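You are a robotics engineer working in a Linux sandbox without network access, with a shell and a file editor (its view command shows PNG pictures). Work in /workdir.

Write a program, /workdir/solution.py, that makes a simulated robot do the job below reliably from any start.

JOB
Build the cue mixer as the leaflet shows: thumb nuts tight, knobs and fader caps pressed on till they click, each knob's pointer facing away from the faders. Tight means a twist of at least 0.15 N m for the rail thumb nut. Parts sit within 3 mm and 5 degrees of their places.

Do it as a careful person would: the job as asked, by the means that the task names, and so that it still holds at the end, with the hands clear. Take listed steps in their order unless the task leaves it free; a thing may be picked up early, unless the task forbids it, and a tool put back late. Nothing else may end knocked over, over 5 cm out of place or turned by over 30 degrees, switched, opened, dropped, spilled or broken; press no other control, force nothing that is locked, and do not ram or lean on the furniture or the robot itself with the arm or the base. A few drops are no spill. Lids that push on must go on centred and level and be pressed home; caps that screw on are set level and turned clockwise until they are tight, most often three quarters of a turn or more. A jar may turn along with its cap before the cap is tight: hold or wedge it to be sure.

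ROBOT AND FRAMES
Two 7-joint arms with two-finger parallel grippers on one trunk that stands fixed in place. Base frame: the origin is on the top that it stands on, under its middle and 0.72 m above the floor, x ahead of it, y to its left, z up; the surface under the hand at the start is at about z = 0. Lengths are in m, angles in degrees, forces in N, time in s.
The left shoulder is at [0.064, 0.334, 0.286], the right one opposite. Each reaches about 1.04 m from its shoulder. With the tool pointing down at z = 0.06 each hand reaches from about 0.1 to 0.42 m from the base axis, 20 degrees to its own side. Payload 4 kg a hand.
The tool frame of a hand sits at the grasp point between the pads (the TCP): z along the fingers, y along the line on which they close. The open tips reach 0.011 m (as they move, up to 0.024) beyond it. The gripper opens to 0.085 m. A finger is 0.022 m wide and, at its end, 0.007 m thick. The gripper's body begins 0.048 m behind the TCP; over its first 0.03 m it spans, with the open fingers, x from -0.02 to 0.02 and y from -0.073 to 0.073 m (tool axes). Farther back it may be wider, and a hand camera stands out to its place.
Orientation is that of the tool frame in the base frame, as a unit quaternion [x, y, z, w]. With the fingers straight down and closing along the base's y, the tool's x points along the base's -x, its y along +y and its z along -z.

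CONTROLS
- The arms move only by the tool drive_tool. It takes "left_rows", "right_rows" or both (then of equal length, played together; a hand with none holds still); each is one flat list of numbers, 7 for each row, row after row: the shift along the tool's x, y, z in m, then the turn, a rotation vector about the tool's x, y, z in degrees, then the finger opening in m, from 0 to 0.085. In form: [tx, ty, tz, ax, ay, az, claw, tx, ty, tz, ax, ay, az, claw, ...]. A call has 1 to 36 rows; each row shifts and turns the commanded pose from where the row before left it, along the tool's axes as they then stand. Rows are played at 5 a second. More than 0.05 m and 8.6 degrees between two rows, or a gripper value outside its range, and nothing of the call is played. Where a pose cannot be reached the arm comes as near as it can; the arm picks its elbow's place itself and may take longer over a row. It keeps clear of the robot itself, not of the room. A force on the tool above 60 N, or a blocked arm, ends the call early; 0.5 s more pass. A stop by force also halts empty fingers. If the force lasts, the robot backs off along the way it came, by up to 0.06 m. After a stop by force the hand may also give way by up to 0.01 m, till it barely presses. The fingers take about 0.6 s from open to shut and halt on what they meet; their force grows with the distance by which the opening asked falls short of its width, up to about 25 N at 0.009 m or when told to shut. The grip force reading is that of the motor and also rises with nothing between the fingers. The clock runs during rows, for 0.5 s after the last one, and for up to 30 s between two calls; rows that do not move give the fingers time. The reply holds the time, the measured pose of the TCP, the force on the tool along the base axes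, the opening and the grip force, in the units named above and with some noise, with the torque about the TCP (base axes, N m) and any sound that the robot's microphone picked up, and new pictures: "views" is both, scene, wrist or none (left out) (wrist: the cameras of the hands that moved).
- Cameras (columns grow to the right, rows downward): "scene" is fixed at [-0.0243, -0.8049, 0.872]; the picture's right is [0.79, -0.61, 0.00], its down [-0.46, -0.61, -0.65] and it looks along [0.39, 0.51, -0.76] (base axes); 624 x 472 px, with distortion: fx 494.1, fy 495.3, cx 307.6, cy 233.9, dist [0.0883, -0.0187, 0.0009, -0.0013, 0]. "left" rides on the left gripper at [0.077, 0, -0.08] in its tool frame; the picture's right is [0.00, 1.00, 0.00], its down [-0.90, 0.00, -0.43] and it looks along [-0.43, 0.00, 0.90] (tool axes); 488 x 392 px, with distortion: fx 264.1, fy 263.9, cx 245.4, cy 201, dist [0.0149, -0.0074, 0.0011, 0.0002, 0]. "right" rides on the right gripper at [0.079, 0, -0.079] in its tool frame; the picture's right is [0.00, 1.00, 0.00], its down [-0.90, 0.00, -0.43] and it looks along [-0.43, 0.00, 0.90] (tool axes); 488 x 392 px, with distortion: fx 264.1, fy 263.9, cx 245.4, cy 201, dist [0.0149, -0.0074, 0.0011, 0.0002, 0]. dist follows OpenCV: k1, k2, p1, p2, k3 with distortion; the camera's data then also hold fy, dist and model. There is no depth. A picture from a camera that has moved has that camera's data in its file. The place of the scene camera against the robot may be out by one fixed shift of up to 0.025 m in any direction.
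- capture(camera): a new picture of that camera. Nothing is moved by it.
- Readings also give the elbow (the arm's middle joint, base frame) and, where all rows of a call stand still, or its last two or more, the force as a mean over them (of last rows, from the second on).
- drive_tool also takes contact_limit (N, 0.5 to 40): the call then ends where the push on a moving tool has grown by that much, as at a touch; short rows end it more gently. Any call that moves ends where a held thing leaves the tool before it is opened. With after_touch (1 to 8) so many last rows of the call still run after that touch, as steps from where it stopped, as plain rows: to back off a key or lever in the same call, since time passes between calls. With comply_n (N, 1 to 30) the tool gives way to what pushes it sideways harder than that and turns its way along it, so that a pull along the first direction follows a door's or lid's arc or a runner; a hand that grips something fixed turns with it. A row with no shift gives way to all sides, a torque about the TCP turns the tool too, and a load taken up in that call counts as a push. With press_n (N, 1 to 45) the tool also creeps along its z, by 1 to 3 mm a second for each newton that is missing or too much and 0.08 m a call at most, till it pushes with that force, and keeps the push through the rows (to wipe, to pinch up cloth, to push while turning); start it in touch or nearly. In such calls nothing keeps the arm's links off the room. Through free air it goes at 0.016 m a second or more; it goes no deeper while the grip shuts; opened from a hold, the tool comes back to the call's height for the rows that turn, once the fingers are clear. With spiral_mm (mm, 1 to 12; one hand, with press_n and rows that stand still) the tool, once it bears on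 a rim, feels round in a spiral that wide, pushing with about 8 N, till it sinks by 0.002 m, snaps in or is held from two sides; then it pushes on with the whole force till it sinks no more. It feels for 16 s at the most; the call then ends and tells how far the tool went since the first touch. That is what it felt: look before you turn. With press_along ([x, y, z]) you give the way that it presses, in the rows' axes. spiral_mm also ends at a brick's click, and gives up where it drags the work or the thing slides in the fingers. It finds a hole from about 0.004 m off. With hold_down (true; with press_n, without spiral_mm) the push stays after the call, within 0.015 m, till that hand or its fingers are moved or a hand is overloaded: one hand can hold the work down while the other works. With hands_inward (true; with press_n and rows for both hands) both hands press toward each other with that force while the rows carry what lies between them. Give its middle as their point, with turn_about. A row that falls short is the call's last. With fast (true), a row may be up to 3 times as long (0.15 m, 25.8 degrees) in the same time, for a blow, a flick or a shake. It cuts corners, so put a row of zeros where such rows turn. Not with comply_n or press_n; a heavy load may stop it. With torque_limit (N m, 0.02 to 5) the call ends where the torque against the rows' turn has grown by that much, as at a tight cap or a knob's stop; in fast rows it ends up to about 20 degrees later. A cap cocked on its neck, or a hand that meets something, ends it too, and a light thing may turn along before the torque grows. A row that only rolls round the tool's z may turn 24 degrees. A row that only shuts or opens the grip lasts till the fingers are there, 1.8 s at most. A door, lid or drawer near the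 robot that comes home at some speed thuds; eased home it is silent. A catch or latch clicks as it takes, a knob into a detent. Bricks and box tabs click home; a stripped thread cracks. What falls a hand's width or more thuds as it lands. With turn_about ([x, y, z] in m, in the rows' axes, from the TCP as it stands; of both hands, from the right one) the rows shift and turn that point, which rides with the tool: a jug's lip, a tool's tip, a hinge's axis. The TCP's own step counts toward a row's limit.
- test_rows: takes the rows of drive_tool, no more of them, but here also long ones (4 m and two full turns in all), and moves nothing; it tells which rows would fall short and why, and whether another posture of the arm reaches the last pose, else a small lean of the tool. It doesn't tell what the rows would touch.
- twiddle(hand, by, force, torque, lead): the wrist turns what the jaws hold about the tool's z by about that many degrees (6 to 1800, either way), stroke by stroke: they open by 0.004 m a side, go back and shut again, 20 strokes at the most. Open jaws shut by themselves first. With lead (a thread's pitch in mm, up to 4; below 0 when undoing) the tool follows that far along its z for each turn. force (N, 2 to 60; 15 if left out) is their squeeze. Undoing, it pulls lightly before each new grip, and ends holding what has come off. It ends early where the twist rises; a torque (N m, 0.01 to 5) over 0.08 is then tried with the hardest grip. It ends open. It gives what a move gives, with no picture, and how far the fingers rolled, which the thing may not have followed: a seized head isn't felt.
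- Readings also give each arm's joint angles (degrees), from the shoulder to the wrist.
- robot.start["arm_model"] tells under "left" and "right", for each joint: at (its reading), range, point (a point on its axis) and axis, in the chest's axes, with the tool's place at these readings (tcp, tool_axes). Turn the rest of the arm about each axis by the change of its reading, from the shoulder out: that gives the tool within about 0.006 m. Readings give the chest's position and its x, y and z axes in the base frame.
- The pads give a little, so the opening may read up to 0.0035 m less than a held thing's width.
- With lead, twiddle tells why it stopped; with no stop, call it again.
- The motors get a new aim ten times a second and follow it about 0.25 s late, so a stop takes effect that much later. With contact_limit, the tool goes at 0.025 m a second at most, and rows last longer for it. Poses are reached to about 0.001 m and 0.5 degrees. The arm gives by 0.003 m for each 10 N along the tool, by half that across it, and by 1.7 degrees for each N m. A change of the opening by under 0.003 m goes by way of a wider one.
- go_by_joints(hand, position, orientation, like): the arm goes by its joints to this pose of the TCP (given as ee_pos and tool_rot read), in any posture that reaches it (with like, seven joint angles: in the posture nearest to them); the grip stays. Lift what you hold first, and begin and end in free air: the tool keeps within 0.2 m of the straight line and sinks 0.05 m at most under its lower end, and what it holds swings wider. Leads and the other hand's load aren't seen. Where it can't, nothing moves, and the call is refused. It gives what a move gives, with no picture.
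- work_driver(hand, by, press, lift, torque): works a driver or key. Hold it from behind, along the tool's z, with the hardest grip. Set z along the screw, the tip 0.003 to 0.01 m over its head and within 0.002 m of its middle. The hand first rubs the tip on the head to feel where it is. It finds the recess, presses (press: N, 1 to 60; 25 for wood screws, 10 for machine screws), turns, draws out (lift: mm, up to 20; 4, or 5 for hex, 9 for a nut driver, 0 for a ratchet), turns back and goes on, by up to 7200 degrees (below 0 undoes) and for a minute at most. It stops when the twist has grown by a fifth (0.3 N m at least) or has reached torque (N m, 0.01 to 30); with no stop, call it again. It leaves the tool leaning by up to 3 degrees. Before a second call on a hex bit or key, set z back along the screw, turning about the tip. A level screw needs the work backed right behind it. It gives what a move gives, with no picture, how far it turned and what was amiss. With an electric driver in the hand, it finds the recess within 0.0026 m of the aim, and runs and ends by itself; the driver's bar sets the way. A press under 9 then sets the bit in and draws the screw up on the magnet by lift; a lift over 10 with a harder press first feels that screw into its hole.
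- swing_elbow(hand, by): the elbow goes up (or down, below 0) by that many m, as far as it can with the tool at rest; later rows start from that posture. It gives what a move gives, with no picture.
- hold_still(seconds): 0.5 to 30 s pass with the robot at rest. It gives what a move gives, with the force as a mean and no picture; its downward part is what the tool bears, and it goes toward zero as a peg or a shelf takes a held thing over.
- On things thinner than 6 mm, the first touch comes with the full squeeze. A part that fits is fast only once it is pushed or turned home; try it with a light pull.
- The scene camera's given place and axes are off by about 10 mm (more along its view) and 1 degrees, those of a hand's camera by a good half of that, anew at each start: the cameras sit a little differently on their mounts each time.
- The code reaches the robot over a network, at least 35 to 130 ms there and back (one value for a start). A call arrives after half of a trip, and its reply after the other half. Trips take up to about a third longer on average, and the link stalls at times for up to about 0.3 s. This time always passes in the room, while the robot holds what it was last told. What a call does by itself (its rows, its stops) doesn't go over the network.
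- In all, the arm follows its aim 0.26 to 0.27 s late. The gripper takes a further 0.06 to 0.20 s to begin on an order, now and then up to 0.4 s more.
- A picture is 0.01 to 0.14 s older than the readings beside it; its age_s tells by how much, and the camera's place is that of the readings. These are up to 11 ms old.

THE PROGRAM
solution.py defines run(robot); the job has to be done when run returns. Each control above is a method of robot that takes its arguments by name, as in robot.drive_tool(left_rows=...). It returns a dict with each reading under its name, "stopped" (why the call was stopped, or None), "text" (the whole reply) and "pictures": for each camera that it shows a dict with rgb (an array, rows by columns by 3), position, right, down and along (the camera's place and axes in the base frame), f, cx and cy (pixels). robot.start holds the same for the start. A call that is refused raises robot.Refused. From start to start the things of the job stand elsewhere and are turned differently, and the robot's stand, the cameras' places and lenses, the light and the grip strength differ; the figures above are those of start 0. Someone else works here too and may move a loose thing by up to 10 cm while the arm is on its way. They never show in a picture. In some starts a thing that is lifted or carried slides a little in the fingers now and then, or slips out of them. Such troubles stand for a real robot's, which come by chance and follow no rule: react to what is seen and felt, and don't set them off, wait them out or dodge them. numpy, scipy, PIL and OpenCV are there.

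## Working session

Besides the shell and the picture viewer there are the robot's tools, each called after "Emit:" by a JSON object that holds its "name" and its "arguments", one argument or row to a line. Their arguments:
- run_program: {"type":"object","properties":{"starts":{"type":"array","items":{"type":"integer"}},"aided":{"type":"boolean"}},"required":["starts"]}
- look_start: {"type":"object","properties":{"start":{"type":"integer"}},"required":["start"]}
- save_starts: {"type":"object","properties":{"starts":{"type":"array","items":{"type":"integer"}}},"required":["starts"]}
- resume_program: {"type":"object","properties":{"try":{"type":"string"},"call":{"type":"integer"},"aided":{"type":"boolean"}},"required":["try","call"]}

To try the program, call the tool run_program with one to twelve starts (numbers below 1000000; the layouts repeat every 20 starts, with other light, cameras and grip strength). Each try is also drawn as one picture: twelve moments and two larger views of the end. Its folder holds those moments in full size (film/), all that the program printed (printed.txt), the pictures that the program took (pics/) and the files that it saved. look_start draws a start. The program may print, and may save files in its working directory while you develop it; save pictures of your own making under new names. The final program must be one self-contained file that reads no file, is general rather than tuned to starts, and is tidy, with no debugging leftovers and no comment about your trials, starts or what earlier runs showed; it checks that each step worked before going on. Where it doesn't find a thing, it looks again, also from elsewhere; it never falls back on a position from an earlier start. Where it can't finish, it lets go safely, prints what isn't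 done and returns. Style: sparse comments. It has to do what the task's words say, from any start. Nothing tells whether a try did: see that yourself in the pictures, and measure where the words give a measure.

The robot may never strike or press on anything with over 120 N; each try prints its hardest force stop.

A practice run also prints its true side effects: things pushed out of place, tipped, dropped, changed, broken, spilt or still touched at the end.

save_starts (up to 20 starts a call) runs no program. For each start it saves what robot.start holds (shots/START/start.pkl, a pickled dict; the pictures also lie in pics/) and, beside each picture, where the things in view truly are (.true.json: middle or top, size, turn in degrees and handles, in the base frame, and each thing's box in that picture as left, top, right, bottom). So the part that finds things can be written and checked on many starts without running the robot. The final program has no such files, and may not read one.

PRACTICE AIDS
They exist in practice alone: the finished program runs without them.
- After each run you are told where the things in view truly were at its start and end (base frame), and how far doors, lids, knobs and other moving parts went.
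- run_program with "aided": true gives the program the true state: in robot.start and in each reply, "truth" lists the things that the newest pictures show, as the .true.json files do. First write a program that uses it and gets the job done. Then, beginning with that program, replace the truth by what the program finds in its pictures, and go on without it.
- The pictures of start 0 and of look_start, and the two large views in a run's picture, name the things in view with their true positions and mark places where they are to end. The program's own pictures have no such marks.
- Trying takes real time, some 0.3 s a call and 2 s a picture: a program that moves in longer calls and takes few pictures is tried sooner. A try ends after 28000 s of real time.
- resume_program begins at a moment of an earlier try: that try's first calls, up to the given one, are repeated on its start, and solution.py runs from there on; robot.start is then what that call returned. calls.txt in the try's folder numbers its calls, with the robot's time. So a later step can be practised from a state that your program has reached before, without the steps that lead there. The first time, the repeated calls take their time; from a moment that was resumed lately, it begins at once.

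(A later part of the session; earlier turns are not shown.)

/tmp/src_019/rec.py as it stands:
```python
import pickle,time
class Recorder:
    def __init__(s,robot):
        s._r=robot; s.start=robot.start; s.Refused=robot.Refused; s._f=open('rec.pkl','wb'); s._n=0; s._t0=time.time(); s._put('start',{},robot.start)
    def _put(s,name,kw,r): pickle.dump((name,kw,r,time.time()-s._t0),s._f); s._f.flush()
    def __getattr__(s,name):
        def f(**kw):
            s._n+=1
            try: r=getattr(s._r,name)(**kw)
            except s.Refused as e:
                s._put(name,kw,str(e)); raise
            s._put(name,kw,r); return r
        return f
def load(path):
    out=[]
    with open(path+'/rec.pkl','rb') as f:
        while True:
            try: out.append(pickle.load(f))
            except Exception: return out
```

```bash
cd /workdir; cat src/c_world.py | tail -c +29501; cat src/d_plan.py
```

```text
# ---------------------------------------------------------------- planning

CARRY_HEIGHT = 78.0
LOOK_OPENING = 20.0
CAMERA = pose((78, 0, -79.5), pitch=-25.5) @ pose(yaw=90)


class Move:
    """One pick and place. grip is the tool's pose in the part's frame, target the part's pose at the end."""

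    def __init__(self, hand, grip, width, opening, target, release, cost):
        self.hand, self.grip, self.width, self.opening = hand, grip, width, opening
        self.target, self.release, self.cost, self.square = target, release, cost, True


def grips(kind, up_now, up_after, leans):
    """Tool poses in the part's frame that keep the fingertips off the ground at both ends, with widths and costs."""
    spins = azimuth(up_now) + np.arange(0, 360, 15) if kind.round else np.arange(0, 360, 90)
    spin, lean, short = grid(spins, leans, [0, 2.5, 5]).T
    across_x = (spin // 90 % 2).astype(int)
    width = np.array(kind.widths, float)[across_x]
    G = downward(kind.hold, spin, lean)
    G[:, :3, 3] += (kind.depth - short)[:, None] * G[:, :3, 2]
    floors = [(up, (kind.shape.solid @ up).min()) for up in (up_now, up_after)] + [(UP, 6.7)] * (kind is STRIP)
    for up, floor in floors:
        lowest = G[:, :3, 3] @ up - 11 * abs(G[:, :3, 0] @ up) - (width / 2 + 12) * abs(G[:, :3, 1] @ up)
        G[:, :3, 3] += np.maximum(floor + 1.9 - lowest, 0)[:, None] * up
    aside, off_centre, depth = np.einsum("ni,nij->jn", G[:, :3, 3] - kind.hold, G[:, :3, :3])
    G[:, :3, 3] -= off_centre[:, None] * G[:, :3, 1] + 24.2 * G[:, :3, 2]
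    cost = 0.3 * (kind.depth - depth) + 0.05 * abs(aside) + 0.4 * across_x * (kind is STRIP)
    keep = (depth > -2.6) & (abs(aside) < 8)
    for up, floor in floors[:2]:
        headroom = (lowest_corners(gripper_boxes(30)[ONE_SIDE], up @ G[:, :3, :3]) - 2 * BULK_MARGINS).min(1)
        keep &= (G[:, :3, 3] @ up + headroom > floor + 1) & (G[:, :3, 2] @ up < -0.3)
    return G[keep], width[keep], cost[keep]


def rough_grips(kind, T):
    """Like grips, but across a small part any way round: good enough to get it out of a tight spot."""
    X = apply(T, kind.shape.solid)
    yaw, lean, aside = grid(np.arange(0, 360, 15), [-20, 0, 20], [-7, -4, 0, 4, 7]).T
    G = downward(T[:3, 3] + aside[:, None] * heading(yaw), yaw, lean)
    G[:, 2, 3] = np.maximum(T[2, 3] - 4, X[:, 2].min() + 2.2 + 0.19 * abs(lean))
    G[:, :3, 3] -= 24.2 * G[:, :3, 2]
    width = np.ptp(X @ G[:, :3, 1].T, axis=0)
    return inv(T) @ G, width, 0.1 * abs(aside) + 0.2 * width


def above(T, rise):
    """T raised without moving along the line on which the fingers close."""
    across = T[..., :3, 1]
    return shifted(T, rise * unit(UP - across * across[..., 2:]))


def rise_to_carry(kind, T):
    return max(CARRY_HEIGHT - apply(T, kind.shape.solid)[:, 2].min(), 28.0)


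def reach_cost(hand, T, rise):
    room = np.minimum(slack(hand, T), slack(hand, above(T, rise)))
    return np.where(room > 0, np.maximum(0, 1 - room / 15), np.inf)


def finger_room(obstacles, T, rise, width, gaps):
    """The first of the openings that fits at T and on the way down to it, and a cost for tightness."""
    for gap in gaps:
        room = obstacles.clearance(T, width + gap, width)
        if room > 0.9:
            higher = min(obstacles.clearance(above(T, r), width + gap) for r in (5, rise / 2, rise))
            if higher > 0.9:
                failures = sum((turn_between(T, U @ pose(yaw=[0, 180])) < 25) @ [1, 0.5]
                               for U in obstacles.shunned if norm(T[:3, 3] - U[:3, 3]) < 50)
                return width + gap, 0.12 * (gaps[0] - gap) + 0.3 * max(0, 6.5 - higher) + 2 * failures
    return None, np.inf


def cheapest(kind, obstacles, T, options, accept=lambda target: True, patience=150):
    """The cheapest of (cost, hand, grip, width, target) that the fingers have room for."""
    best, at_pick, accepted = None, {}, {}
    for cost, hand, G, width, target in sorted(options, key=lambda option: option[0]):
        if patience <= 0 or cost > (best.cost - 0.1 if best else 1e9):
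            break
        if G.tobytes() not in at_pick:
            at_pick[G.tobytes()] = finger_room(obstacles, T @ G, rise_to_carry(kind, T), width, (12, 8, 4.5))
        opening, tight = at_pick[G.tobytes()]
        if opening and accepted.get(target.tobytes(), True):
            patience -= 1
            release, tight_after = finger_room(obstacles, target @ G, rise_to_carry(kind, target), width, (8, 4.5))
            cost += tight + tight_after
            if release and (not best or cost < best.cost):
                accepted[target.tobytes()] = bool(accept(target))
                if accepted[target.tobytes()]:
                    best = Move(hand, G, width, opening, target, release, cost)
                else:
                    patience -= 8
    return best


def plan_fitting(kind, obstacles, T, goal, hand_costs):
    """A move that brings the part to its place, with the tool as upright as it can be, or None."""
    for leans in ([0], [-8, 8], [-15, 15], [-22, 22], [-30, 30]):
        G, width, cost = grips(kind, T[2, :3], UP, leans)
        if kind is KNOB:
            cost = cost + 1.5 * G[:, 1, 1] ** 2 - 0.3 * G[:, 1, 0]
        options = []
        for hand, target in itertools.product(HANDS, goal @ pose(yaw=kind.spins)) if len(G) else ():
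            roll = joints(hand, target @ G)[:, 6]
            total = (cost + hand_costs[hand] + reach_cost(hand, T @ G, rise_to_carry(kind, T))
                     + reach_cost(hand, target @ G, rise_to_carry(kind, target))
                     + abs(roll - joints(hand, T @ G)[:, 6]) / 400 + abs(roll) / 600)
            if kind is NUT:
                stroke = 50 if leans[-1] < 30 else 25
                total += sum(reach_cost(hand, target @ pose(yaw=yaw) @ G, 10) for yaw in (-stroke, stroke))
            options += [(total[i], hand, G[i], width[i], target) for i in np.flatnonzero(np.isfinite(total))]
        move = cheapest(kind, obstacles, T, options)
        if move:
            return move
    return None


def turned(T, axis, angle):
    """T turned clockwise about an upright axis."""
    return pose(axis, -np.asarray(angle, float)) @ shifted(T, -axis)


def stroke_range(hand, T, axis, obstacles, opening):
    """How far the tool can turn back and on about an upright axis."""
    ends = []
    for way in (-6, 6):
        angle = 0
        while abs(angle) < 126:
            now, then = turned(T, axis, [angle, angle + way])
            if (min(slack(hand, then), slack(hand, shifted(then, 7 * UP))) < 0 or obstacles.clearance(then, opening) < 1
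                    or abs(joints(hand, then) - joints(hand, now)).max() > 20):
                break
            angle += way
        ends.append(angle)
    return ends


def free_spots(world, thing):
    """Places on the table and the boards for the part, with costs that keep it in the open and away from the edges."""
    room = world.free_room(thing)[::6, ::6]
    spots, room = Mosaic.point(6 * np.argwhere(room > 22), 0), room[room > 22]
    spots[:, 2] = BOARD * world.boards[Mosaic.cell(spots)]
    outlying = world.outlying(spots)
    cost = np.maximum(0, thing.kind.shape.radius + 45 - room) / 20 + np.maximum(0, outlying + 80) / 100
    return spots[outlying < 40], cost[outlying < 40]


def resting_poses(kind, up, spots):
    """The part on each spot of the table with that one of its directions up, in twelve turns."""
    R = nudged(np.eye(4), np.r_[0, 0, 0, unit(np.cross(up + [1e-6, 0, 0], UP)) * angle_between(up, UP)])
    height = -(kind.shape.solid @ up).min()
    return (pose((spots + height * UP)[:, None], np.arange(0, 360, 30.0)) @ R).reshape(-1, 4, 4)


class Regrasp:
    """Plans moves that leave a part on the table, more upright or within better reach of its goal."""

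    def __init__(self, world, thing, goal, hand_costs):
        self.kind, self.T, self.goal, self.hand_costs = thing.kind, thing.T, goal, hand_costs
        self.obstacles = world.obstacles(thing)
        spots, onward = free_spots(world, thing)
        carry = norm(spots - thing.middle, axis=1)
        reach = [hand_costs[hand] + 2 * upright_cost(hand, spots + 40 * UP, 90) for hand in HANDS
                 if goal is None or np.isfinite(upright_cost(hand, goal[:3, 3] + 20 * UP, 30))]
        onward += abs(carry - 90) / 250 + np.min(reach + [np.full(len(spots), 4.0)], 0)
        onward += 3 * (carry < 80) if goal is None else norm(spots - goal[:3, 3], axis=1) / 400
        best = np.argsort(onward)
        best = np.r_[best[:30], best[30:130:2], best[130::5]]
        self.spots, self.onward = spots[best], np.repeat(onward[best], 12)

    def tipping_grips(self, up, rest):
        G, width, cost = grips(self.kind, up, rest, np.arange(-180, 180, 6))
        return G, width, cost + sum((angle_between(G[:, :3, 2], -way) / 55) ** 4 for way in (up, rest))

    def picks(self, hand, T, G, width, cost):
        """The grips that the hand has the reach and room for, best first, as index and cost."""
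        rise = rise_to_carry(self.kind, T)
        total = cost + self.hand_costs[hand] + reach_cost(hand, T @ G, rise) if len(G) else []
        for i in np.argsort(total)[:600]:
            if np.isfinite(total[i]) and finger_room(self.obstacles, T @ G[i], rise, width[i], (4.5,))[0]:
                yield i, total[i]

    def can_pick(self, T, holds):
        return any(any(self.picks(hand, T, *holds)) for hand in HANDS)

    def move_to(self, rest, holds, accept, sequel=None):
        """The cheapest move that leaves the part with rest up. One of the grips in sequel has to be possible then."""
        kind, (G, width, _) = self.kind, holds
        if not len(self.spots) or not self.can_pick(self.T, holds):
            return None
        targets, later, options = resting_poses(kind, rest, self.spots), self.onward, []
        if sequel:
            next_costs = [cost + reach_cost(hand, targets @ grip, CARRY_HEIGHT)
                          for hand in HANDS for grip, _, cost in zip(*sequel)]
            later = later + np.min(next_costs + [np.full(len(targets), np.inf)], 0)
        for hand in HANDS:
            tried = []
            for i, cost in self.picks(hand, self.T, *holds):
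                if all(turn_between(G[i], G[j]) > 5 for j in tried):
                    turn = abs(joints(hand, targets @ G[i]) - joints(hand, self.T @ G[i])).max(1)
                    each = cost + later + turn / 150 + 2 * reach_cost(hand, targets @ G[i], CARRY_HEIGHT)
                    options += [(each[j], hand, G[i], width[i], targets[j]) for j in np.flatnonzero(np.isfinite(each))]
                    tried.append(i)
                if len(tried) == 12:
                    break

        def helps(target):
            if self.obstacles.distance(apply(target, kind.shape.solid)) < 8:
                return False
            margins = [shifted(target, by) for by in ring(0 * UP, 6, 3)] if sequel else []
            return all(self.can_pick(T, sequel) for T in margins) and accept(target)

        return cheapest(kind, self.obstacles, self.T, options, helps, 4000)

    def sides(self, up):
        """The directions of the part that can be up as it lies on its side, the nearest first."""
        if self.kind.round:
            return list(heading(azimuth(up) + np.arange(0, 360, 15 if up[2] < -0.9 else 360)))
        return sorted(heading(np.arange(0, 360, 180 if self.kind is STRIP else 90)), key=lambda side: -side @ up)

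    def sequel(self, up):
        """The plain grips for the next step toward standing, with that side up; None for a part that stands."""
        if up[2] > 0.7:
            return None
        after = UP if up[2] > -0.7 else self.sides(up)[0]
        G, width, cost = self.tipping_grips(up, after)
        level = np.flatnonzero(abs(G[:, :3, 1] @ up) + abs(G[:, :3, 1] @ after) < 0.1)
        best = level[np.unique(G[level, :3, :3].round(2), axis=0, return_index=True)[1]]
        return G[best], width[best], cost[best]

    def plan(self):
        kind, up = self.kind, self.T[2, :3]

        def can_be_fitted(T):
            return self.goal is None or plan_fitting(kind, self.obstacles, T, self.goal, self.hand_costs)

        def is_elsewhere(T):
            return norm((T - self.T)[:3, 3]) > 40 or turn_between(T, self.T) > 20

        rests = [UP] * int(up[2] < 0.98) + self.sides(up) * int(up[2] < 0.7) + [-UP] * int(up[2] < -0.7)
        for rest, accept in [(UP, can_be_fitted)] + [(rest, is_elsewhere) for rest in rests]:
            move = self.move_to(rest, self.tipping_grips(up, rest), accept, self.sequel(rest))
            if move:
                return move
        for sequel in (self.sequel(up), None) if kind.small else ():
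            move = self.move_to(up, rough_grips(kind, self.T), is_elsewhere, sequel)
            if move:
                move.square = False
                return move
        return None


def upright_cost(hand, at, rise):
    return reach_cost(hand, downward(at, azimuth(at - SHOULDER[hand])), rise)


def plan_route(hand, start, goal, obstacles, opening, load=None):
    """Poses to go to by the joints, one after the other, the last being the goal; or None."""
    here = tool_at(hand, start[None])[0]
    between = tool_at(hand, (start + joints(hand, goal))[None] / 2)[0]

    def raised(T, up, out):
        return shifted(T, up * UP + out * heading(azimuth(T[:3, 3] - SHOULDER[hand])))

    def room_at(T):
        room = obstacles.clearance(T, opening)
        if load is not None:
            room = min(room, obstacles.distance(apply(T, load)), apply(T, load)[:, 2].min() - BOARD)
        return room

    routes = [[]]
    for up, out in [(30, 0), (80, 0), (40, -100), (40, 100), (160, 0), (140, -150), (100, 180), (260, -100), (240, -250)]:
        routes += [[raised(between, up, out)], [raised(here, up, out), raised(goal, up, out)]]
    need = min(12.0, room_at(here) - 1.5, room_at(goal) - 1.5)
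    best = (min(need - 2, 2.0), None)
    for route in routes:
        if any(slack(hand, T) < 0 for T in route):
            continue
        room, ends = np.inf, [start] + [joints(hand, T) for T in route + [goal]]
        for a, b in zip(ends, ends[1:]):
            count = int(abs(b - a) @ [0.4, 0.3, 0.1, 0.2, 0.1, 0.15, 0.08]) + 3
            for T in tool_at(hand, np.linspace(a, b, count)[1:]):
                room = min(room, room_at(T))
                if room <= best[0]:
                    break
        if room >= need:
            return route + [goal]
        if room > best[0]:
            best = (room, route + [goal])
    return best[1]


def viewpoints(hand, X, distance, slant):
    """Tool poses from which the hand's camera has the points X in view and does not shade them, with costs."""
    target = X.mean(0)
    bearing, yaw, lean, tilt, far = grid(np.arange(0, 360, 20), np.arange(0, 360, 30), [5, 25, 42],
                                         [0.5 * slant, slant, 1.4 * slant], [1, 1.3, 1.7]).T
    sight = np.sin(np.radians(tilt))[:, None] * heading(bearing) + np.cos(np.radians(tilt))[:, None] * UP
    T = downward(target + distance * far[:, None] * sight, bearing + yaw, lean) @ pose(-CAMERA[:3, 3])
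    Y = apply(inv(T @ CAMERA), X)
    x, y = np.moveaxis(Y[..., :2] / np.maximum(Y[..., 2:], 1), -1, 0)
    cut_off = ((abs(x) > 0.84) | (y < -0.66) | (y > np.where(abs(x) > 0.35, 0.25, 0.08))).mean(1)
    shade = sum(np.maximum(0, 1 - angle_between(apply(T, z * UP) - target, UP) / 40) for z in (0, -80, -200))
    cost = 3 * (far - 1) + abs(tilt - slant) / 15 + 0.8 * shade + 8 * cut_off
    keep = (cut_off < 0.3) & (slack(hand, T) > 2) & (apply(T, 24 * UP)[:, 2] > 62)
    return T[keep], sight[keep], cost[keep]
```

```bash
cd /workdir; cat src/e_arms.py
```

```text
# ---------------------------------------------------------------- moving the arms

class Setback(Exception):
    """A step did not go as planned."""


class Slipped(Setback):
    """The held part has left the fingers."""


class Arms:
    def __init__(self, robot, world):
        self.robot, self.world, self.reply = robot, world, robot.start
        self.mounts = {hand: Mount() for hand in HANDS}
        self.aim = {hand: tool_reading(robot.start, hand) for hand in HANDS}
        self.claw = {hand: 85.0 for hand in HANDS}
        self.parked = set()
        self.hand = HANDS[0]
        self.held = self.move = self.came_from = None

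    @property
    def tool(self):
        return tool_reading(self.reply, self.hand)

    @property
    def opening(self):
        return 1000 * self.reply[self.hand + "_opening"]

    def angles(self, hand):
        return np.array(self.reply[hand + "_joint angles"])

    def call(self, control, **arguments):
        self.came_from, was_open = apply(self.tool, 20 * UP), self.opening
        try:
            self.reply = getattr(self.robot, control)(**arguments)
        except self.robot.Refused as refusal:
            raise Setback(f"{control} was refused: {refusal}") from None
        self.world.hear(str(self.reply.get("heard")), min(self.came_from, apply(self.tool, 20 * UP), key=lambda at: at[2]))
        shut_on_air = was_open - self.opening > 2.5 and self.opening < self.claw[self.hand] + 1
        if self.held and ("left the tool" in self.reply["text"] or shut_on_air or self.opening < 5):
            self.aim[self.hand] = self.tool
            raise Slipped(f"the {self.held.kind.name} slipped out")
        return self.reply

    def play(self, path, claw=None, **options):
        """Plays one row for each pose, with one opening for all or one for each. Tells whether the tool got there."""
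        hand = self.hand
        claws = np.broadcast_to(self.claw[hand] if claw is None else claw, len(path))
        if len(path) > 36:
            return self.play(path[:36], claws[:36], **options) and self.play(path[36:], claws[36:], **options)
        steps = inv(np.array([self.aim[hand], *path[:-1]])) @ np.array(path)
        rows = np.c_[steps[:, :3, 3] / 1000, Rotation.from_matrix(steps[:, :3, :3]).as_rotvec(degrees=True), claws / 1000]
        self.claw[hand] = float(claws[-1])
        reply = self.call("drive_tool", **{hand + "_rows": rows.round(7).ravel().tolist()}, **options)
        self.aim[hand] = path[-1]
        if "press_n" in options or reply["stopped"] or "is now the measured" in reply["text"]:
            self.aim[hand] = self.tool
        return not reply["stopped"] and norm(self.tool[:3, 3] - path[-1][:3, 3]) < 4

    def drive(self, T, step=25.0, still=0, **options):
        return self.play(straight(self.aim[self.hand], T, step) + [T] * still, **options)

    def stay(self, rows=1, **options):
        return self.play([self.aim[self.hand]] * rows, **options)

    def fingers(self, opening):
        if abs(self.claw[self.hand] - opening) > 1:
            self.stay(claw=opening)

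    def press(self, force, rows, **options):
        return self.stay(rows, press_n=force, press_along=(-self.tool[2, :3]).tolist(), **options)

    def hop(self, T):
        reply = self.call("go_by_joints", hand=self.hand, position=(T[:3, 3] / 1000).tolist(),
                          orientation=Rotation.from_matrix(T[:3, :3]).as_quat().tolist(), like=joints(self.hand, T).tolist())
        arrived = not reply["stopped"] and norm(self.tool[:3, 3] - T[:3, 3]) < 5 and turn_between(self.tool, T) < 3
        self.aim[self.hand] = T if arrived else self.tool
        if not arrived:
            raise Setback(f"the arm fell short: {reply['stopped']}")

    def travel(self, T, obstacles=None):
        load = apply(inv(self.move.grip), self.held.kind.shape.solid[::5]) if self.held else None
        route = plan_route(self.hand, self.angles(self.hand), T, obstacles or self.world.obstacles(self.held),
                           self.opening, load)
        if route is None:
            raise Setback("no clear way for the arm")
        self.parked.discard(self.hand)
        for stop in route:
            self.hop(stop)

    def hover(self, T, rise):
        """Goes to a place over T, a higher one if need be."""
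        try:
            self.travel(above(T, rise))
        except Slipped:
            raise
        except Setback:
            if slack(self.hand, above(T, rise + 50)) < 0:
                raise
            self.travel(above(T, rise + 50))

    def use(self, hand):
        """Makes this the working hand, with the other one out of its way."""
        for other in set(HANDS) - {hand} - self.parked:
            self.park(other)
        self.hand = hand

    def park(self, hand):
        self.hand = hand
        self.travel(downward(beside(hand, 96, 340), 96 * SIDE[hand]))
        self.parked.add(hand)

    def picture(self):
        self.stay(views="wrist")
        return View(self.hand, self.reply, self.mounts[self.hand])

    def look_at(self, X, count, distance, slant=30, earlier=()):
        """Pictures of the points X from directions well apart."""
        obstacles, target = self.world.obstacles(self.held), X.mean(0)
        poses, sights, costs = viewpoints(self.hand, X, distance, slant)
        beyond = np.arange(norm(X - target, axis=1).max() + 14, distance, 8)[:, None]
        views = []
        if not self.held and self.claw[self.hand] > 40:
            self.fingers(LOOK_OPENING)
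        for _ in range(count + 3 if len(poses) else 0):
            total = costs + abs(joints(self.hand, poses) - self.angles(self.hand)).max(1) / 120
            for view in [*earlier, *views]:
                total += 4 * np.maximum(0, 1 - angle_between(sights, view.eye - target) / (1.6 * slant))
            best = (np.inf, None)
            for i in np.argsort(total)[:400]:
                if total[i] >= best[0]:
                    break
                if obstacles.clearance(poses[i], self.opening) > (19 if self.held else 12):
                    hidden = len(beyond) and obstacles.distance(target + beyond * sights[i]) < 10
                    best = min(best, (total[i] + 3 * hidden, i))
            if best[1] is None:
                break
            costs[best[1]] = np.inf
            try:
                self.travel(poses[best[1]], obstacles)
                views.append(self.picture())
            except Slipped:
                raise
            except Setback:
                costs[norm(poses[:, :3, 3] - poses[best[1], :3, 3], axis=1) < 70] += 2
            if len(views) == count:
                break
        return views


def beside(hand, outward, radius, z=360.0):
    return SHOULDER[hand] * [1, 1, 0] + radius * heading(outward * SIDE[hand]) + z * UP
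```

```bash
cd /workdir; cat src/f_job.py
```

```text
# ---------------------------------------------------------------- the job

THREAD_PITCH, THREAD_TURNS = 1.0, 6
SNUG, LAST_TWIST = 0.1, 40
LIGHT_SQUEEZE = 5.0
RESTING_PUSH = 1.5


class NotFound(Setback):
    """A part is nowhere to be seen."""


class Builder:
    def __init__(self, robot):
        self.world = World()
        self.arms = Arms(robot, self.world)
        self.surveys = 0
        self.mishaps = dict.fromkeys(HANDS, 0)
        self.lost_at = []

    def survey(self):
        """Pictures of the whole table from high up, from other places each time."""
        arms, views = self.arms, []
        stations = [(-72, 360), (-48, 470), (-24, 340), (0, 540), (24, 340), (48, 500), (72, 360), (96, 420)]
        if self.surveys:
            stations = [(outward + (9, -9, 0)[self.surveys % 3], 860 - radius) for outward, radius in stations]
        self.surveys += 1
        for hand in sorted(HANDS, key=lambda h: SIDE[h] * arms.aim[h][1, 3]):
            arms.use(hand)
            arms.fingers(4)
            for outward, radius in stations[::-1] if hand in arms.parked else stations:
                try:
                    arms.travel(downward(beside(hand, outward, radius), (outward - 90) * SIDE[hand], 25))
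                    views.append(arms.picture())
                except Setback:
                    continue
            if SIDE[hand] * azimuth(arms.aim[hand][:3, 3] - SHOULDER[hand]) > 85:
                arms.parked.add(hand)
        return views

    def get_ready(self):
        """Finds the frame, calibrates both hand cameras on it and maps the table."""
        arms, world = self.arms, self.world
        for arms.hand in HANDS:
            arms.drive(shifted(arms.tool, max(1.0, 370 - arms.tool[2, 3]) * UP), claw=4)
        for _ in range(3):
            overview = self.survey()
            world.frame = find_frame(overview)
            if world.frame is not None:
                break
        else:
            raise Setback("the frame was not found")
        for hand, mount in arms.mounts.items():
            mount.table_colour = table_colour([view for view in overview if view.hand == hand])
        world.frame = calibrate(overview, world.frame)
        world.take_stock(overview)
        close = []
        for hand in sorted(HANDS, key=lambda h: h != arms.hand):
            arms.use(hand)
            close += arms.look_at(apply(world.frame, grid([-125, 0, 125], [-98, 0, 98], [39])), 5, 265, 24)
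        world.frame = calibrate(overview + close, world.frame)
        world.take_stock(overview)
        world.racks = [apply(thing.T, block((-70, -22, 0), (70, 22, 0))) for thing in world.things if thing.kind is RAIL]

    def draw_frame_clear(self):
        """Slides the empty frame a little by its middle wall if it leaves the hands no room beside an arm's base."""
        arms, world = self.arms, self.world
        frame = Thing(FRAME, "wood", world.frame)
        body, others = frame.points(), world.obstacles(frame)

        def gap(by):
            return min(norm((body + by - SHOULDER[hand])[:, :2], axis=1).min() for hand in HANDS)

        def merit(by):
            return gap(by) + 2 * min(others.distance(body + by), 15) - world.boards[Mosaic.cell(body + by)].mean() * 4000

        if gap(0) > 110:
            return
        goal = shifted(world.frame, max([*ring(0 * UP, 40), *ring(0 * UP, 30)], key=merit))
        move = plan_fitting(FRAME, others, frame.T, goal, self.hand_costs())
        if move and not world.frame_drawn:
            self.grip(frame, move)
            arms.held, world.frame_drawn = None, True
            arms.drive(goal @ move.grip, 3, contact_limit=20)
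            arms.fingers(move.release)
            arms.held = frame
            self.let_go()
            world.frame = pose(frame.middle * [1, 1, 0], azimuth(frame.T[:3, 0]))
            self.look_at_mixer()

    def hand_costs(self):
        return {hand: 0.5 * (hand != self.arms.hand) + 0.8 * self.mishaps[hand] for hand in HANDS}

    def hand_for(self, at, goal=None):
        def cost(hand):
            total = self.hand_costs()[hand] + min(upright_cost(hand, at + 20 * UP, 70), 3)
            total += max(0, norm((at - SHOULDER[hand])[:2]) - 640) / 60
            return total + (0 if goal is None else min(upright_cost(hand, goal + 20 * UP, 30), 1))

        return self.arms.hand if self.arms.held else min(HANDS, key=cost)

    def inspect(self, thing, goal):
        """Looks closely at a part and updates its kind and pose. If it is not there, it is struck off."""
        self.arms.use(self.hand_for(thing.middle, goal))
        if thing.kind in (STRIP, RAIL):
            kinds, extent, distance, reach = [thing.kind], apply(thing.T, 1.05 * thing.kind.shape.hull), 235, 20
        else:
            kinds, extent, distance, reach = SMALL_KINDS[thing.colour], ring(thing.middle, 22, 6), 205, 12
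        views = self.arms.look_at(extent, 3, distance, 32)
        score, kind, T = recognise(kinds, thing.colour, views, thing.T, reach) if len(views) > 1 else (0, None, None)
        if score < (0.45 if thing.colour == "black" else 0.33) or self.world.rules_out(kind, T):
            self.world.things.remove(thing)
            self.world.not_found.append((thing.colour, thing.middle))
            return False
        thing.kind, thing.T, thing.certainty = kind, T, 1.0
        self.world.things = [t for t in self.world.things if t is thing or norm(t.middle - thing.middle) > 12]
        return True

    def look_at_mixer(self, count=3):
        """Pictures of the mixer, by which its pose is brought up to date."""
        arms, world = self.arms, self.world
        for distance in (265, 265, 380, 265):
            arms.use(self.hand_for(world.frame[:3, 3] + 60 * UP))
            views = arms.look_at(apply(world.frame, grid([-125, 0, 125], [-98, 0, 98], [39])), count, distance, 22)
            if not views:
                continue
            quality, frame = refit_frame(views, world.frame, (2, 2, 1.5), 20)
            for guess in (world.frame, find_frame(views)):
                if guess is not None:
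                    fit = refit_frame(views, frame_near(views, guess, 3), (5, 3, 2, 1.5, 1.5), 20)
                    if fit[0] > quality + 0.04:
                        quality, frame = fit
            if quality > 0.45:
                moved, world.frame = norm(frame[:3, 3] - world.frame[:3, 3]), frame
                if moved < 25:
                    return views
        raise Setback("the mixer does not show in the pictures")

    def search_near(self, at):
        """Looks for parts on the table round a spot."""
        self.arms.use(self.hand_for(at * [1, 1, 0]))
        views = self.arms.look_at(ring(at * [1, 1, 0], 150, 10), 4, 340, 24)
        if views:
            mosaic = Mosaic(views)
            self.world.find_long_parts(mosaic)
            self.world.find_small_parts(mosaic)

    def confirmed(self, slot, but=()):
        """A listed part for the slot that a close look bears out, or None."""
        world, goal = self.world, apply(self.world.frame, slot.T[:3, 3])
        for _ in range(10):
            things = [t for t in world.things if t.colour == slot.colour and t.kind in (slot.kind, None) and t not in but]
            if not things:
                break
            thing = min(things, key=lambda t: t.trouble - t.certainty - t.T[2, 2] / 2 + norm(t.middle - goal) / 2000)
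            if self.inspect(thing, goal):
                if thing.kind is slot.kind:
                    return thing
            elif thing.certainty > 0.55:
                self.search_near(thing.middle)
        return None

    def searches(self, slot):
        """What ever wider searches for a part bring up. One that has just been lost comes first."""
        world, known = self.world, list(self.world.things)
        spots, self.lost_at = self.lost_at, []
        for at in spots:
            if any(world.on_mixer(X) for X in ring(at, 80, 8)):
                world.find_on_mixer(slot, self.look_at_mixer(4), 0.58)
                yield self.confirmed(slot, known)
            self.search_near(at)
            yield self.confirmed(slot, known)
        yield self.confirmed(slot)
        for least in (0.48, 0.36):
            world.take_stock(self.survey())
            yield self.confirmed(slot)
            world.find_on_mixer(slot, self.look_at_mixer(4), least)
            yield self.confirmed(slot)
        spots = grid([150, 370, 590], np.arange(-840, 841, 240), [0])
        for at in sorted(spots[world.outlying(spots) < 120], key=lambda X: norm(X - world.frame[:3, 3])):
            self.search_near(at)
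            yield self.confirmed(slot)

    def next_part(self, slot):
        for thing in self.searches(slot):
            if thing:
                return thing
        raise NotFound(f"no {slot.colour} {slot.kind.name} was found")

    def grip(self, thing, move):
        arms, T = self.arms, thing.T @ move.grip
        arms.use(move.hand)
        self.world.shunned.append(T)
        arms.hover(T, rise_to_carry(thing.kind, thing.T))
        if not arms.drive(T, 5, claw=move.opening, contact_limit=5) and norm(arms.tool[:3, 3] - T[:3, 3]) > 1.5:
            raise Setback("the fingers did not get down to the part")
        arms.fingers(move.width - LIGHT_SQUEEZE if thing.kind.small and move.square else 0)
        if not (move.width - 3 if move.square else 12) < arms.opening < move.width + 2:
            raise Setback("the grip missed the part")
        self.world.shunned.pop()
        arms.held, arms.move = thing, move

    def comes_off(self):
        """Lifts the held part, at first with a light pull if it is on the mixer. Tells whether it came along."""
        arms = self.arms
        T = arms.aim[arms.hand]
        part = T @ inv(arms.move.grip)
        if self.world.on_mixer(part[:3, 3]) and not arms.drive(above(T, 20), 1.5, contact_limit=8):
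            return False
        arms.drive(above(T, rise_to_carry(arms.held.kind, part)), 12)
        return True

    def let_go(self):
        arms, move, thing = self.arms, self.arms.move, self.arms.held
        T = arms.aim[arms.hand]
        arms.held, thing.T = None, arms.tool @ inv(move.grip)
        arms.fingers(move.release)
        arms.drive(above(T, rise_to_carry(thing.kind, thing.T)), 12)

    def pick(self, thing, move):
        self.grip(thing, move)
        if not self.comes_off():
            self.let_go()
            thing.trouble += 1
            raise Setback(f"the {thing.kind.name} is stuck")

    def set_down(self):
        arms, move = self.arms, self.arms.move
        T = move.target @ move.grip
        self.world.shunned.append(T)
        arms.hover(T, rise_to_carry(arms.held.kind, move.target))
        if arms.drive(above(T, 6), 5, contact_limit=4) and arms.drive(above(T, -6), 1.2, contact_limit=3):
            raise Setback("there is nothing to set the part on")
        if arms.tool[2, 3] > T[2, 3] + 12:
            raise Setback("something is in the way")
        self.world.shunned.pop()
        self.let_go()

    def make_room(self, thing, goal):
        """Moves away the small part that is nearest to this one or to its place."""
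        def gap(other):
            return min(norm(thing.points() - other.middle, axis=1).min(), norm(goal[:3, 3] - other.middle))

        for other in sorted(self.world.things, key=gap):
            if other is not thing and other.colour in SMALL_KINDS and gap(other) < 60:
                if not self.inspect(other, None):
                    return
                move = Regrasp(self.world, other, None, self.hand_costs()).plan()
                if move:
                    self.pick(other, move)
                    self.set_down()
                    return
        self.world.take_stock(self.survey())
        raise Setback(f"there is no room to grip the {thing.kind.name}")

    def take_part(self, slot):
        """Grips a part for the slot and brings it there, first standing it up or within reach if need be."""
        arms, world, kind = self.arms, self.world, slot.kind
        for _ in range(6):
            thing = self.next_part(slot)
            goal, upright = world.frame @ slot.T, angle_between(thing.T[:3, 2], UP) < (10 if kind.small else 16)
            off = thing.middle - goal[:3, 3]
            started = norm(off[:2]) < 2.5 and off[2] < kind.entry - 1
            move = upright and plan_fitting(kind, world.obstacles(thing), thing.T, goal, self.hand_costs())
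            if move and started and kind is not KNOB and turn_between(thing.T, move.target) < 16:
                self.grip(thing, move)
                return
            if move:
                self.pick(thing, move)
                slot.latched = False
                world.shunned.append(move.target @ move.grip)
                arms.hover(move.target @ move.grip, rise_to_carry(kind, move.target))
                return
            place_is_free = plan_fitting(kind, world.obstacles(thing), goal, goal, self.hand_costs())
            move = place_is_free and Regrasp(world, thing, goal, self.hand_costs()).plan()
            if move:
                self.pick(thing, move)
                self.set_down()
            else:
                self.make_room(thing, goal)
        raise Setback(f"the {kind.name} could not be stood up")

    def height(self):
        """How far the held part is over its seat."""
        move = self.arms.move
        return (self.arms.tool @ inv(move.grip) - move.target)[2, 3]

    def lower_to(self, height, step):
        move = self.arms.move
        return self.arms.drive(above(move.target @ move.grip, min(height, self.height())), step, contact_limit=3.5)

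    def check_hold(self):
        """Allows for a slide of the part in the fingers. Tells whether the mixer still stands where it did."""
        arms, move, thing = self.arms, self.arms.move, self.arms.held
        view = arms.picture()
        expected = view.tool @ inv(move.grip)
        seen = pose_in_hand(thing, view, expected)
        if seen is None:
            raise Setback(f"the {thing.kind.name} is askew in the fingers")
        if norm(seen[:3, 3] - expected[:3, 3]) < (1.2 if thing.kind is STRIP else 2.5):
            turn = azimuth(expected[:3, :3].T @ seen[:3, 0]) * (thing.kind is KNOB)
            seen = expected @ pose(yaw=turn * np.interp(abs(turn), [3, 7], [0.4, 1]))
        move.grip = inv(seen) @ view.tool
        view.blank(view.clear, apply(seen, thing.kind.shape.solid), 4)
        quality, frame = refit_frame([view], self.world.frame, (2, 2, 1.5), 1)
        return quality > 0.48 and norm((frame @ inv(self.world.frame) @ move.target - move.target)[:3, 3]) < 1.6

    def push_home(self, slot):
        """Brings the held part down on its seat, or a nut to the start of its thread. Tells whether it got there."""
        arms, kind = self.arms, slot.kind
        entered = {STRIP: 1.2, RAIL: 3.0, NUT: 7.0, KNOB: 7.0, CAP: 4.9}[kind]
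        self.lower_to(kind.entry + 3, 2)
        self.lower_to(-2 if kind.small else -5, 1.2 if kind.small else 2)
        if not slot.latched and self.height() > entered:
            arms.press(8, 4, spiral_mm=4)
            arms.press(RESTING_PUSH, 4)
        if kind not in (KNOB, CAP):
            return self.height() < entered + 1
        for force in (18, 28):
            if slot.loose and self.height() < entered:
                arms.press(force, 6)
        arms.press(RESTING_PUSH, 4)
        return slot.latched

    def insert(self, slot):
        arms, world, move, thing, kind = self.arms, self.world, self.arms.move, self.arms.held, slot.kind
        arms.fingers(0)
        for attempt in range(3):
            if self.lower_to(kind.entry + 4, 5) and kind is KNOB:
                self.lower_to(6, 1.5)
            if (slot.latched or self.check_hold() or attempt) and self.push_home(slot):
                break
            if not self.comes_off():
                slot.latched = kind in (KNOB, CAP)
                break
            before = world.frame
            self.look_at_mixer()
            move.target = world.frame @ inv(before) @ move.target
            arms.hover(move.target @ move.grip, rise_to_carry(kind, move.target))
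        else:
            raise Setback(f"the {kind.name} did not go on")
        if kind is NUT:
            arms.held, thing.T = None, arms.tool @ inv(move.grip)
            self.screw_down(thing)
            arms.held = thing
        self.let_go()
        if slot.loose:
            raise Setback(f"the {kind.name} came loose")
        world.things.remove(thing)

    def screw_down(self, nut):
        """Runs the nut down stroke by stroke till it resists three times, then twists it as hard as the pads can."""
        arms, move = self.arms, self.arms.move
        start, axis = arms.tool, nut.middle
        start = shifted(start, (move.target @ move.grip - start)[2, 3] * UP)
        back, on = stroke_range(arms.hand, start, axis, self.world.obstacles(nut), move.release)
        fast = bool(angle_between(start[:3, 2], -UP) < 3)
        angle, total, stops = 0.0, 360 * np.clip(THREAD_TURNS - self.height() / THREAD_PITCH, 0, THREAD_TURNS), 0

        def stroke(to, step, feed):
            angles = np.linspace(angle, to, int(abs(to - angle) // step) + 2)[1:]
            turns_left = np.maximum(THREAD_TURNS - (total + feed * (angles - angle)) / 360, 0)
            return list(shifted(turned(start, axis, angles), THREAD_PITCH * turns_left[:, None] * UP))

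        while total < 360 * (THREAD_TURNS + 3) and on - back > LAST_TWIST:
            firm = stops or total > 360 * (THREAD_TURNS + 0.7)
            squeeze = 0 if firm else move.width - LIGHT_SQUEEZE
            if on - angle < LAST_TWIST:
                path, angle = stroke(back, 20 if fast else 7.5, 0), back
                arms.play([arms.aim[arms.hand]] + path, move.release, fast=fast)
                arms.aim[arms.hand] = arms.tool
                path = straight(arms.tool, path[-1])
                arms.play(path + path[-1:], [move.release] * len(path) + [squeeze])
            arms.fingers(squeeze)
            if stops == 3:
                arms.play(stroke(angle + LAST_TWIST, 3, 1))
                return
            if firm:
                arms.play(stroke(min(on, angle + 100), 3, 1), torque_limit=SNUG)
            else:
                arms.play(stroke(on, 20 if fast else 7.5, 1), torque_limit=SNUG, fast=fast)
            gone = wrap(azimuth(start[:3, 1]) - azimuth(arms.aim[arms.hand][:3, 1])) - angle
            angle, total = angle + gone, total + max(gone, 5)
            stops = stops + 1 if "torque" in (arms.reply["stopped"] or "") else 0
        raise Setback("the thumb nut did not get tight")

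    def free_hand(self, setback):
        """After a setback: puts back what is held, or notes where it was lost, and raises the hand."""
        arms, thing, move = self.arms, self.arms.held, self.arms.move
        if isinstance(setback, Slipped):
            arms.held = None
            self.world.things.remove(thing)
            way = arms.came_from - arms.tool[:3, 3]
            self.lost_at = [arms.tool[:3, 3] + min(back, norm(way)) * unit(way) for back in (60, 300) if back < norm(way) + 150]
        else:
            self.mishaps[arms.hand] += 1
        if arms.held and move.target is not thing.T and self.comes_off():
            move.target = thing.T
            self.set_down()
        elif arms.held:
            arms.drive(shifted(arms.aim[arms.hand], -arms.tool[2, 3] * UP), 4, contact_limit=4)
            self.let_go()
        else:
            arms.fingers(max(arms.claw[arms.hand], min(arms.opening + 6, 40)))
            arms.drive(shifted(arms.aim[arms.hand], np.clip(150 - arms.tool[2, 3], 15, 90) * UP), 12)

    def fit(self, slot):
        self.take_part(slot)
        self.insert(slot)
        slot.done = True

    def persist(self, step, *arguments):
        """Tries a step again, in other ways, after each setback."""
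        self.mishaps, self.world.shunned, setback = dict.fromkeys(HANDS, 0), [], None
        for _ in range(16):
            try:
                if setback:
                    self.free_hand(setback)
                return step(*arguments)
            except NotFound:
                raise
            except Setback as error:
                setback = error
                print(f"Trying again: {setback}")
        raise setback

    def check(self, slots):
        """Marks those of the fitted parts that do not sit right, even at a second, closer look."""
        world, views = self.world, self.look_at_mixer()
        for slot in slots:
            slot.doubtful = slot.loose
            if not sits_right(slot, views, world.frame, 3):
                outline = apply(world.frame @ slot.T, slot.kind.shape.hull)
                self.arms.use(self.hand_for(outline.mean(0)))
                closer = self.arms.look_at(outline, 3, 200 if slot.kind.small else 240, 26)
                slot.doubtful |= not sits_right(slot, closer or views, world.frame, 4)

    def build(self):
        world = self.world
        self.persist(self.get_ready)
        self.persist(self.draw_frame_clear)
        for _, stage in itertools.groupby(world.slots, lambda slot: (slot.kind, slot.kind is KNOB and slot.T[1, 3])):
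            stage = list(stage)
            for checks_left in (2, 1, 0):
                for slot in stage:
                    if not slot.done:
                        self.persist(self.fit, slot)
                stage = [slot for slot in world.slots if slot in stage or slot.done and slot.loose]
                self.persist(self.check, stage)
                for slot in stage:
                    if slot.doubtful and checks_left:
                        slot.done = False
                        world.things.append(Thing(slot.kind, slot.colour, world.frame @ slot.T))
                if all(slot.done for slot in stage):
                    break

    def give_up(self, setback):
        print(f"Stopped: {setback}")
        for _ in range(3):
            try:
                return self.free_hand(setback)
            except Setback as error:
                setback = error


def run(robot):
    builder = Builder(robot)
    try:
        builder.build()
    except Setback as setback:
        builder.give_up(setback)
    left = [str(slot) for slot in builder.world.slots if slot.doubtful or not slot.done]
    print("Not done: " + "; ".join(left) if left else "The mixer is built.")
```

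```bash
cd /workdir; cat tools/dev.py; cat tools/ed.py; cat tools/trace.py; cat src/rec.py; python3 tools/nuts.py runs/025* | cut -c1-260
```

```text
import sys,glob,time,pickle; sys.path.insert(0,'/workdir/src'); sys.path.insert(0,'/workdir/tools')
import rec
from sh import grid as mont
for f in sorted(glob.glob('/workdir/src/[a-z]_*.py')): exec(compile(open(f).read(),f,'exec'))
np.set_printoptions(precision=2,suppress=True,linewidth=200)
def views_of(run,mounts=None):
    R=rec.load('/workdir/runs/'+run); mounts=mounts or {h:Mount() for h in HANDS}; vs=[]; truth={}
    for i,(n,kw,r,t) in enumerate(R):
        if isinstance(r,str): continue
        for x in r.get('truth',[]): truth[(x['name'],tuple(x['centre']))]=x
        for h in r['pictures']:
            if i and h!='scene': v=View(h,r,mounts[h]); v.i=i; v.truth=r.get('truth'); vs.append(v)
    return vs,mounts,list(truth.values())
def old_views(run,mounts):
    vs=[]
    for i,(n,h,d) in enumerate(pickle.load(open(f'/workdir/runs/{run}/shots.pkl','rb'))): v=View(h,d,mounts[h]); v.i=i; v.name=n; vs.append(v)
    return vs
def crop(v,X,half,out=240,shape=None,T=None,g=.75,text=''):
    c=v.project(np.array(X,float)); s=out/(2*half*v.scale(np.array(X,float)))
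    M=np.array([[s,0,out/2-s*c[0]],[0,s,out/2-s*c[1]]]); im=cv2.warpAffine((255*(v.rgb/255.)**g).astype(np.uint8),M,(out,out),flags=cv2.INTER_CUBIC)
    if shape is not None:
        for u in shape.edges(v,T)[1]: cv2.circle(im,tuple(np.clip(M@np.r_[u,1],-999,9999).round().astype(int).tolist()),1,(0,255,255),-1)
    cv2.putText(im,text,(2,12),0,.42,(255,0,255),1)
    return im
def cal_mounts(run):
    c,F=pickle.load(open((glob.glob(f'/workdir/runs/{run}/cal_joint.pkl')+[f'/workdir/runs/{run}/cal.pkl'])[0],'rb')); m={h:Mount() for h in HANDS}
    for h in HANDS:
        m[h].offset,m[h].shift=c[h][:2]
        if len(c[h])>2: m[h].table_colour=c[h][2]
    return m,F
COL=dict(red=(220,0,0),blue=(0,60,255),black=(0,0,0),orange=(255,120,0),brass=(170,140,0),cream=(255,230,150),green=(0,170,0),yellow=(255,230,0),grey=(120,120,140),steel=(0,200,200))
TC={'vocal strip':'cream','guitar strip':'green','drum strip':'yellow','master strip':'grey','clamp rail':'steel','rail thumb nut':'brass'}
def tcol(n): return TC.get(n) or dict(vocal='red',guitar='blue',drum='black',master='orange',mixer='')[n.split()[0]]
def draw_world(W):
    im=np.full(Mosaic.SIZE+(3,),255,np.uint8); im[W.top]=(230,200,230); im[W.table]=(215,225,215); im[Mosaic.cell(W.obstacles().points)]=(150,150,150); im[W.boards]=(220,190,150)
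    for t in W.things: im[Mosaic.cell(t.points())]=COL[t.colour]
    return cv2.resize(im[::-1,::-1],None,fx=1.7,fy=1.7,interpolation=cv2.INTER_NEAREST)
def check_stock(W,tr):
    from collections import Counter
    c=Counter(t.colour for t in W.things); want=dict(red=3,blue=3,black=3,orange=1,brass=4,cream=1,green=1,yellow=1,grey=1,steel=2)
    out=[f'{k}:{c[k]}/{n}' for k,n in want.items() if c[k]!=n]
    for x in tr:
        if 'frame' in x['name']: continue
        P=np.array(x['centre'])*1000; L=[t for t in W.things if t.colour==tcol(x['name'])]
        if not L: continue
        t=min(L,key=lambda t:norm(t.middle-P)); e=t.middle-P
        dy=wrap(azimuth(t.T[:3,0])-x['yaw']) if t.kind is STRIP else 0
        if norm(e)>(3 if t.kind else 9) or abs(dy)>3: out.append(f"{x['name']} off {e.round()} dyaw {dy:.0f} tilt {angle_between(t.T[:3,2],UP):.0f}/{x['tilt']}")
    return out

def insp(run):
    m,F=cal_mounts(run); vs,m,tr=views_of(run,m); out=[]
    for k,c,T,a,b,cert in pickle.load(open(f'/workdir/runs/{run}/insp.pkl','rb')):
        V=[v for v in vs if a<v.i<=b]; L=[x for x in tr if 'frame' not in x['name'] and tcol(x['name'])==c and norm(np.array(x['centre'])*1000-T[:3,3])<25]
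        out.append(dict(kind=k,colour=c,T=T,views=V,truth=L[0] if L else None,run=run,a=a))
    return out,vs,F,tr
KN={k.name:k for k in (STRIP,RAIL,NUT,KNOB,CAP)}
def events(run):
    out=[]; f=open(f'/workdir/runs/{run}/events.pkl','rb')
    while True:
        try: out.append(pickle.load(f))
        except Exception: return out
def holds(run):
    """pick events that led to an insert, with the views after closing and at hover"""
    m,F=cal_mounts(run); vs,m,tr=views_of(run,m); E=events(run); out=[]
    for a,b in zip(E,E[1:]):
        if a['tag']=='pick' and b['tag']=='insert':
            v0=[v for v in vs if a['n']<v.i<=b['n']]; v1=[v for v in vs if b['n']<v.i<=b['n']+4 and v.opening>8 and norm(v.tool[:2,3]-a['target'][:2,3])<30]
            if v0 and v1: out.append(dict(a,v0=v0[-1],v1=v1[0],frame=b['frame'],slot=b['slot'],run=run))
    return out
def dataset(path):
    D=pickle.load(open(path,'rb'))
    for d in D:
        V=[]
        for x in d['views']:
            v=View.__new__(View); v.__dict__.update(x); v.mount=Mount(); v.mount.__dict__.update(x['mount']); v.clear=np.unpackbits(v.clear)[:v.rgb[...,0].size].reshape(v.rgb.shape[:2]); V.append(v)
        d['views']=V
    return D
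def world_of(path):
    d,M,*_=pickle.load(open(path,'rb')); W=World()
    for s,(T,done) in zip(W.slots,d.pop('slots')): s.T,s.done=T,done
    for t in d.pop('things'):
        th=Thing(None,None,None); th.__dict__.update(t,kind=KN.get(t['kind'])); W.things.append(th)
    W.__dict__.update(d); return W
def states(run): return sorted((int(f.split('state')[-1][:-4]),f) for f in glob.glob(f'/workdir/runs/{run}/state*.pkl'))
A,B,C,D,E,F=['/workdir/src/'+n+'.py' for n in 'a_geom b_vision c_world d_plan e_arms f_job'.split()]
def sub(f,a,b):
    s=open(f).read(); assert a in s,(f,a); open(f,'w').write(s.replace(a,b))
def between(f,a,b,new):
    s=open(f).read(); i=s.index(a); j=s.index(b,i) if b else len(s); open(f,'w').write(s[:i]+new+s[j:])
import sys; sys.path.insert(0,'/workdir/tools')
from dev import *
import re
for a in sys.argv[1:]:
    run,_,idx=a.partition(':'); R=rec.load('/workdir/runs/'+run); print('==',run)
    for i in [j for x in idx.split(',') for j in range(int(x.split('-')[0]),int(x.split('-')[-1])+1)]:
        n,kw,r,t=R[i]; h=kw.get('hand') or ('left' if 'left_rows' in kw else 'right')
        if isinstance(r,str): print(i,n[:5],'REFUSED',r[:60],(np.array(kw.get('position',0))*1000).round(),np.round(kw.get('like',0))); continue
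        T=tool_reading(r,h); o=' '.join(f'{k[:4]}={v}' for k,v in kw.items() if k in ('contact_limit','torque_limit','press_n','spiral_mm','by'))
        rows=np.array(kw.get(h+'_rows',np.zeros(7))).reshape(-1,7); heard=re.findall('heard: (.*)',r['text']); f=lambda v,d=1:','.join(f'{x:.{d}f}' for x in v)
        print(i,n[0]+h[0],f"{r['time_s']:.1f}",f(T[:3,3]),f"yaw{azimuth(T[:3,1]):.0f} o{r[h+'_opening']*1000:.1f} g{r[h+'_grasp_force']:.0f} F",f(r.get(h+'_mean force',r[h+'_wrist_force'])),'Tz',r[h+'_torque'][2],f"q3={r[h+'_joint angles'][2]:.0f}",o,*heard,(r['stopped'] or '').split(';')[0].replace('stopped in ','').replace(f' ({h} hand)','')[:70],'PIC'*len(r['pictures']))
import pickle,time,os
class Recorder:
    _cap=1e9
    def __init__(s,robot):
        s._r=robot; s.start=robot.start; s.Refused=robot.Refused; s._f=open('rec.pkl','wb'); s._n=0; s._t0=time.time(); s._put('start',{},robot.start)
    def _put(s,name,kw,r): pickle.dump((name,kw,r,time.time()-s._t0),s._f); s._f.flush()
    def __getattr__(s,name):
        def f(**kw):
            s._n+=1
            if time.time()-s._t0>s._cap or os.path.exists('/workdir/STOP'): raise TimeoutError
            try: r=getattr(s._r,name)(**kw)
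            except s.Refused as e:
                s._put(name,kw,str(e)); raise
            s._put(name,kw,r); return r
        return f
def load(path):
    out=[]
    with open(path+'/rec.pkl','rb') as f:
        while True:
            try: out.append(pickle.load(f))
            except Exception: return out
54 278 r lean30 g[21, 42] F6 193s 126 126 126 126 126 67! F1! F0! F39(0.19) n=22
54 359 r lean0 g[20, 43] F8 97s 252 252 252 252 252 67! F1! F1! F39(0.19) n=13
54 410 r lean0 g[22, 43] F4 95s 252 252 252 252 252 67! F1! F0! F40(0.16) n=13
54 493 r lean1 g[21, 44] F4 82s F100 F99 F46 F100 F100 F46 F100 F100 F46 n=11
54 530 l lean0 g[22, 44] F5 80s 252 F100 F100 F52 F100 F100 F52 F100 F100 n=10
54 565 l lean0 g[21, 44] F4 80s 252 F100 F100 F52 F100 F100 F52 F100 F100 n=10
54 601 r lean0 g[21, 43] F3 76s 252 F100 F100 F52 F100 F100 F52 F100 F100 n=10
54 694 l lean0 g[21, 43] F4 106s 252 252 252 252 252 73! F1! F0! F40(0.26) n=13
55 216 l lean8 g[17, 34] F5 162s 246 246 246 246 245 81! F0! F1! F40(0.10) n=13
55 279 r lean15 g[17, 35] F6 199s 114 114 115 114 F100 F68! F1! F2! F39(0.10) n=23
55 359 r lean1 g[17, 34] F4 96s 253 252 252 252 252 58! F1! F1! F40(0.17) n=13
55 410 r lean0 g[17, 33] F6 96s 252 252 253 253 252 71! F1! F1! F40(0.00) n=13
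57 232 l lean1 g[27, 33] F6 108s 198 199 198 198 199 69! F2! F0! F40(0.11) n=15
57 309 l lean0 g[21, 35] F8 103s 252 252 252 252 252 F62! F1! F1! F39(0.17) n=13
57 390 l lean0 g[25, 35] F5 108s 252 253 252 252 252 42! F6! F2! F39(0.22) n=13
57 443 l lean0 g[26, 35] F6 101s 252 252 252 252 252 60! F1! F1! F40(0.18) n=13
```

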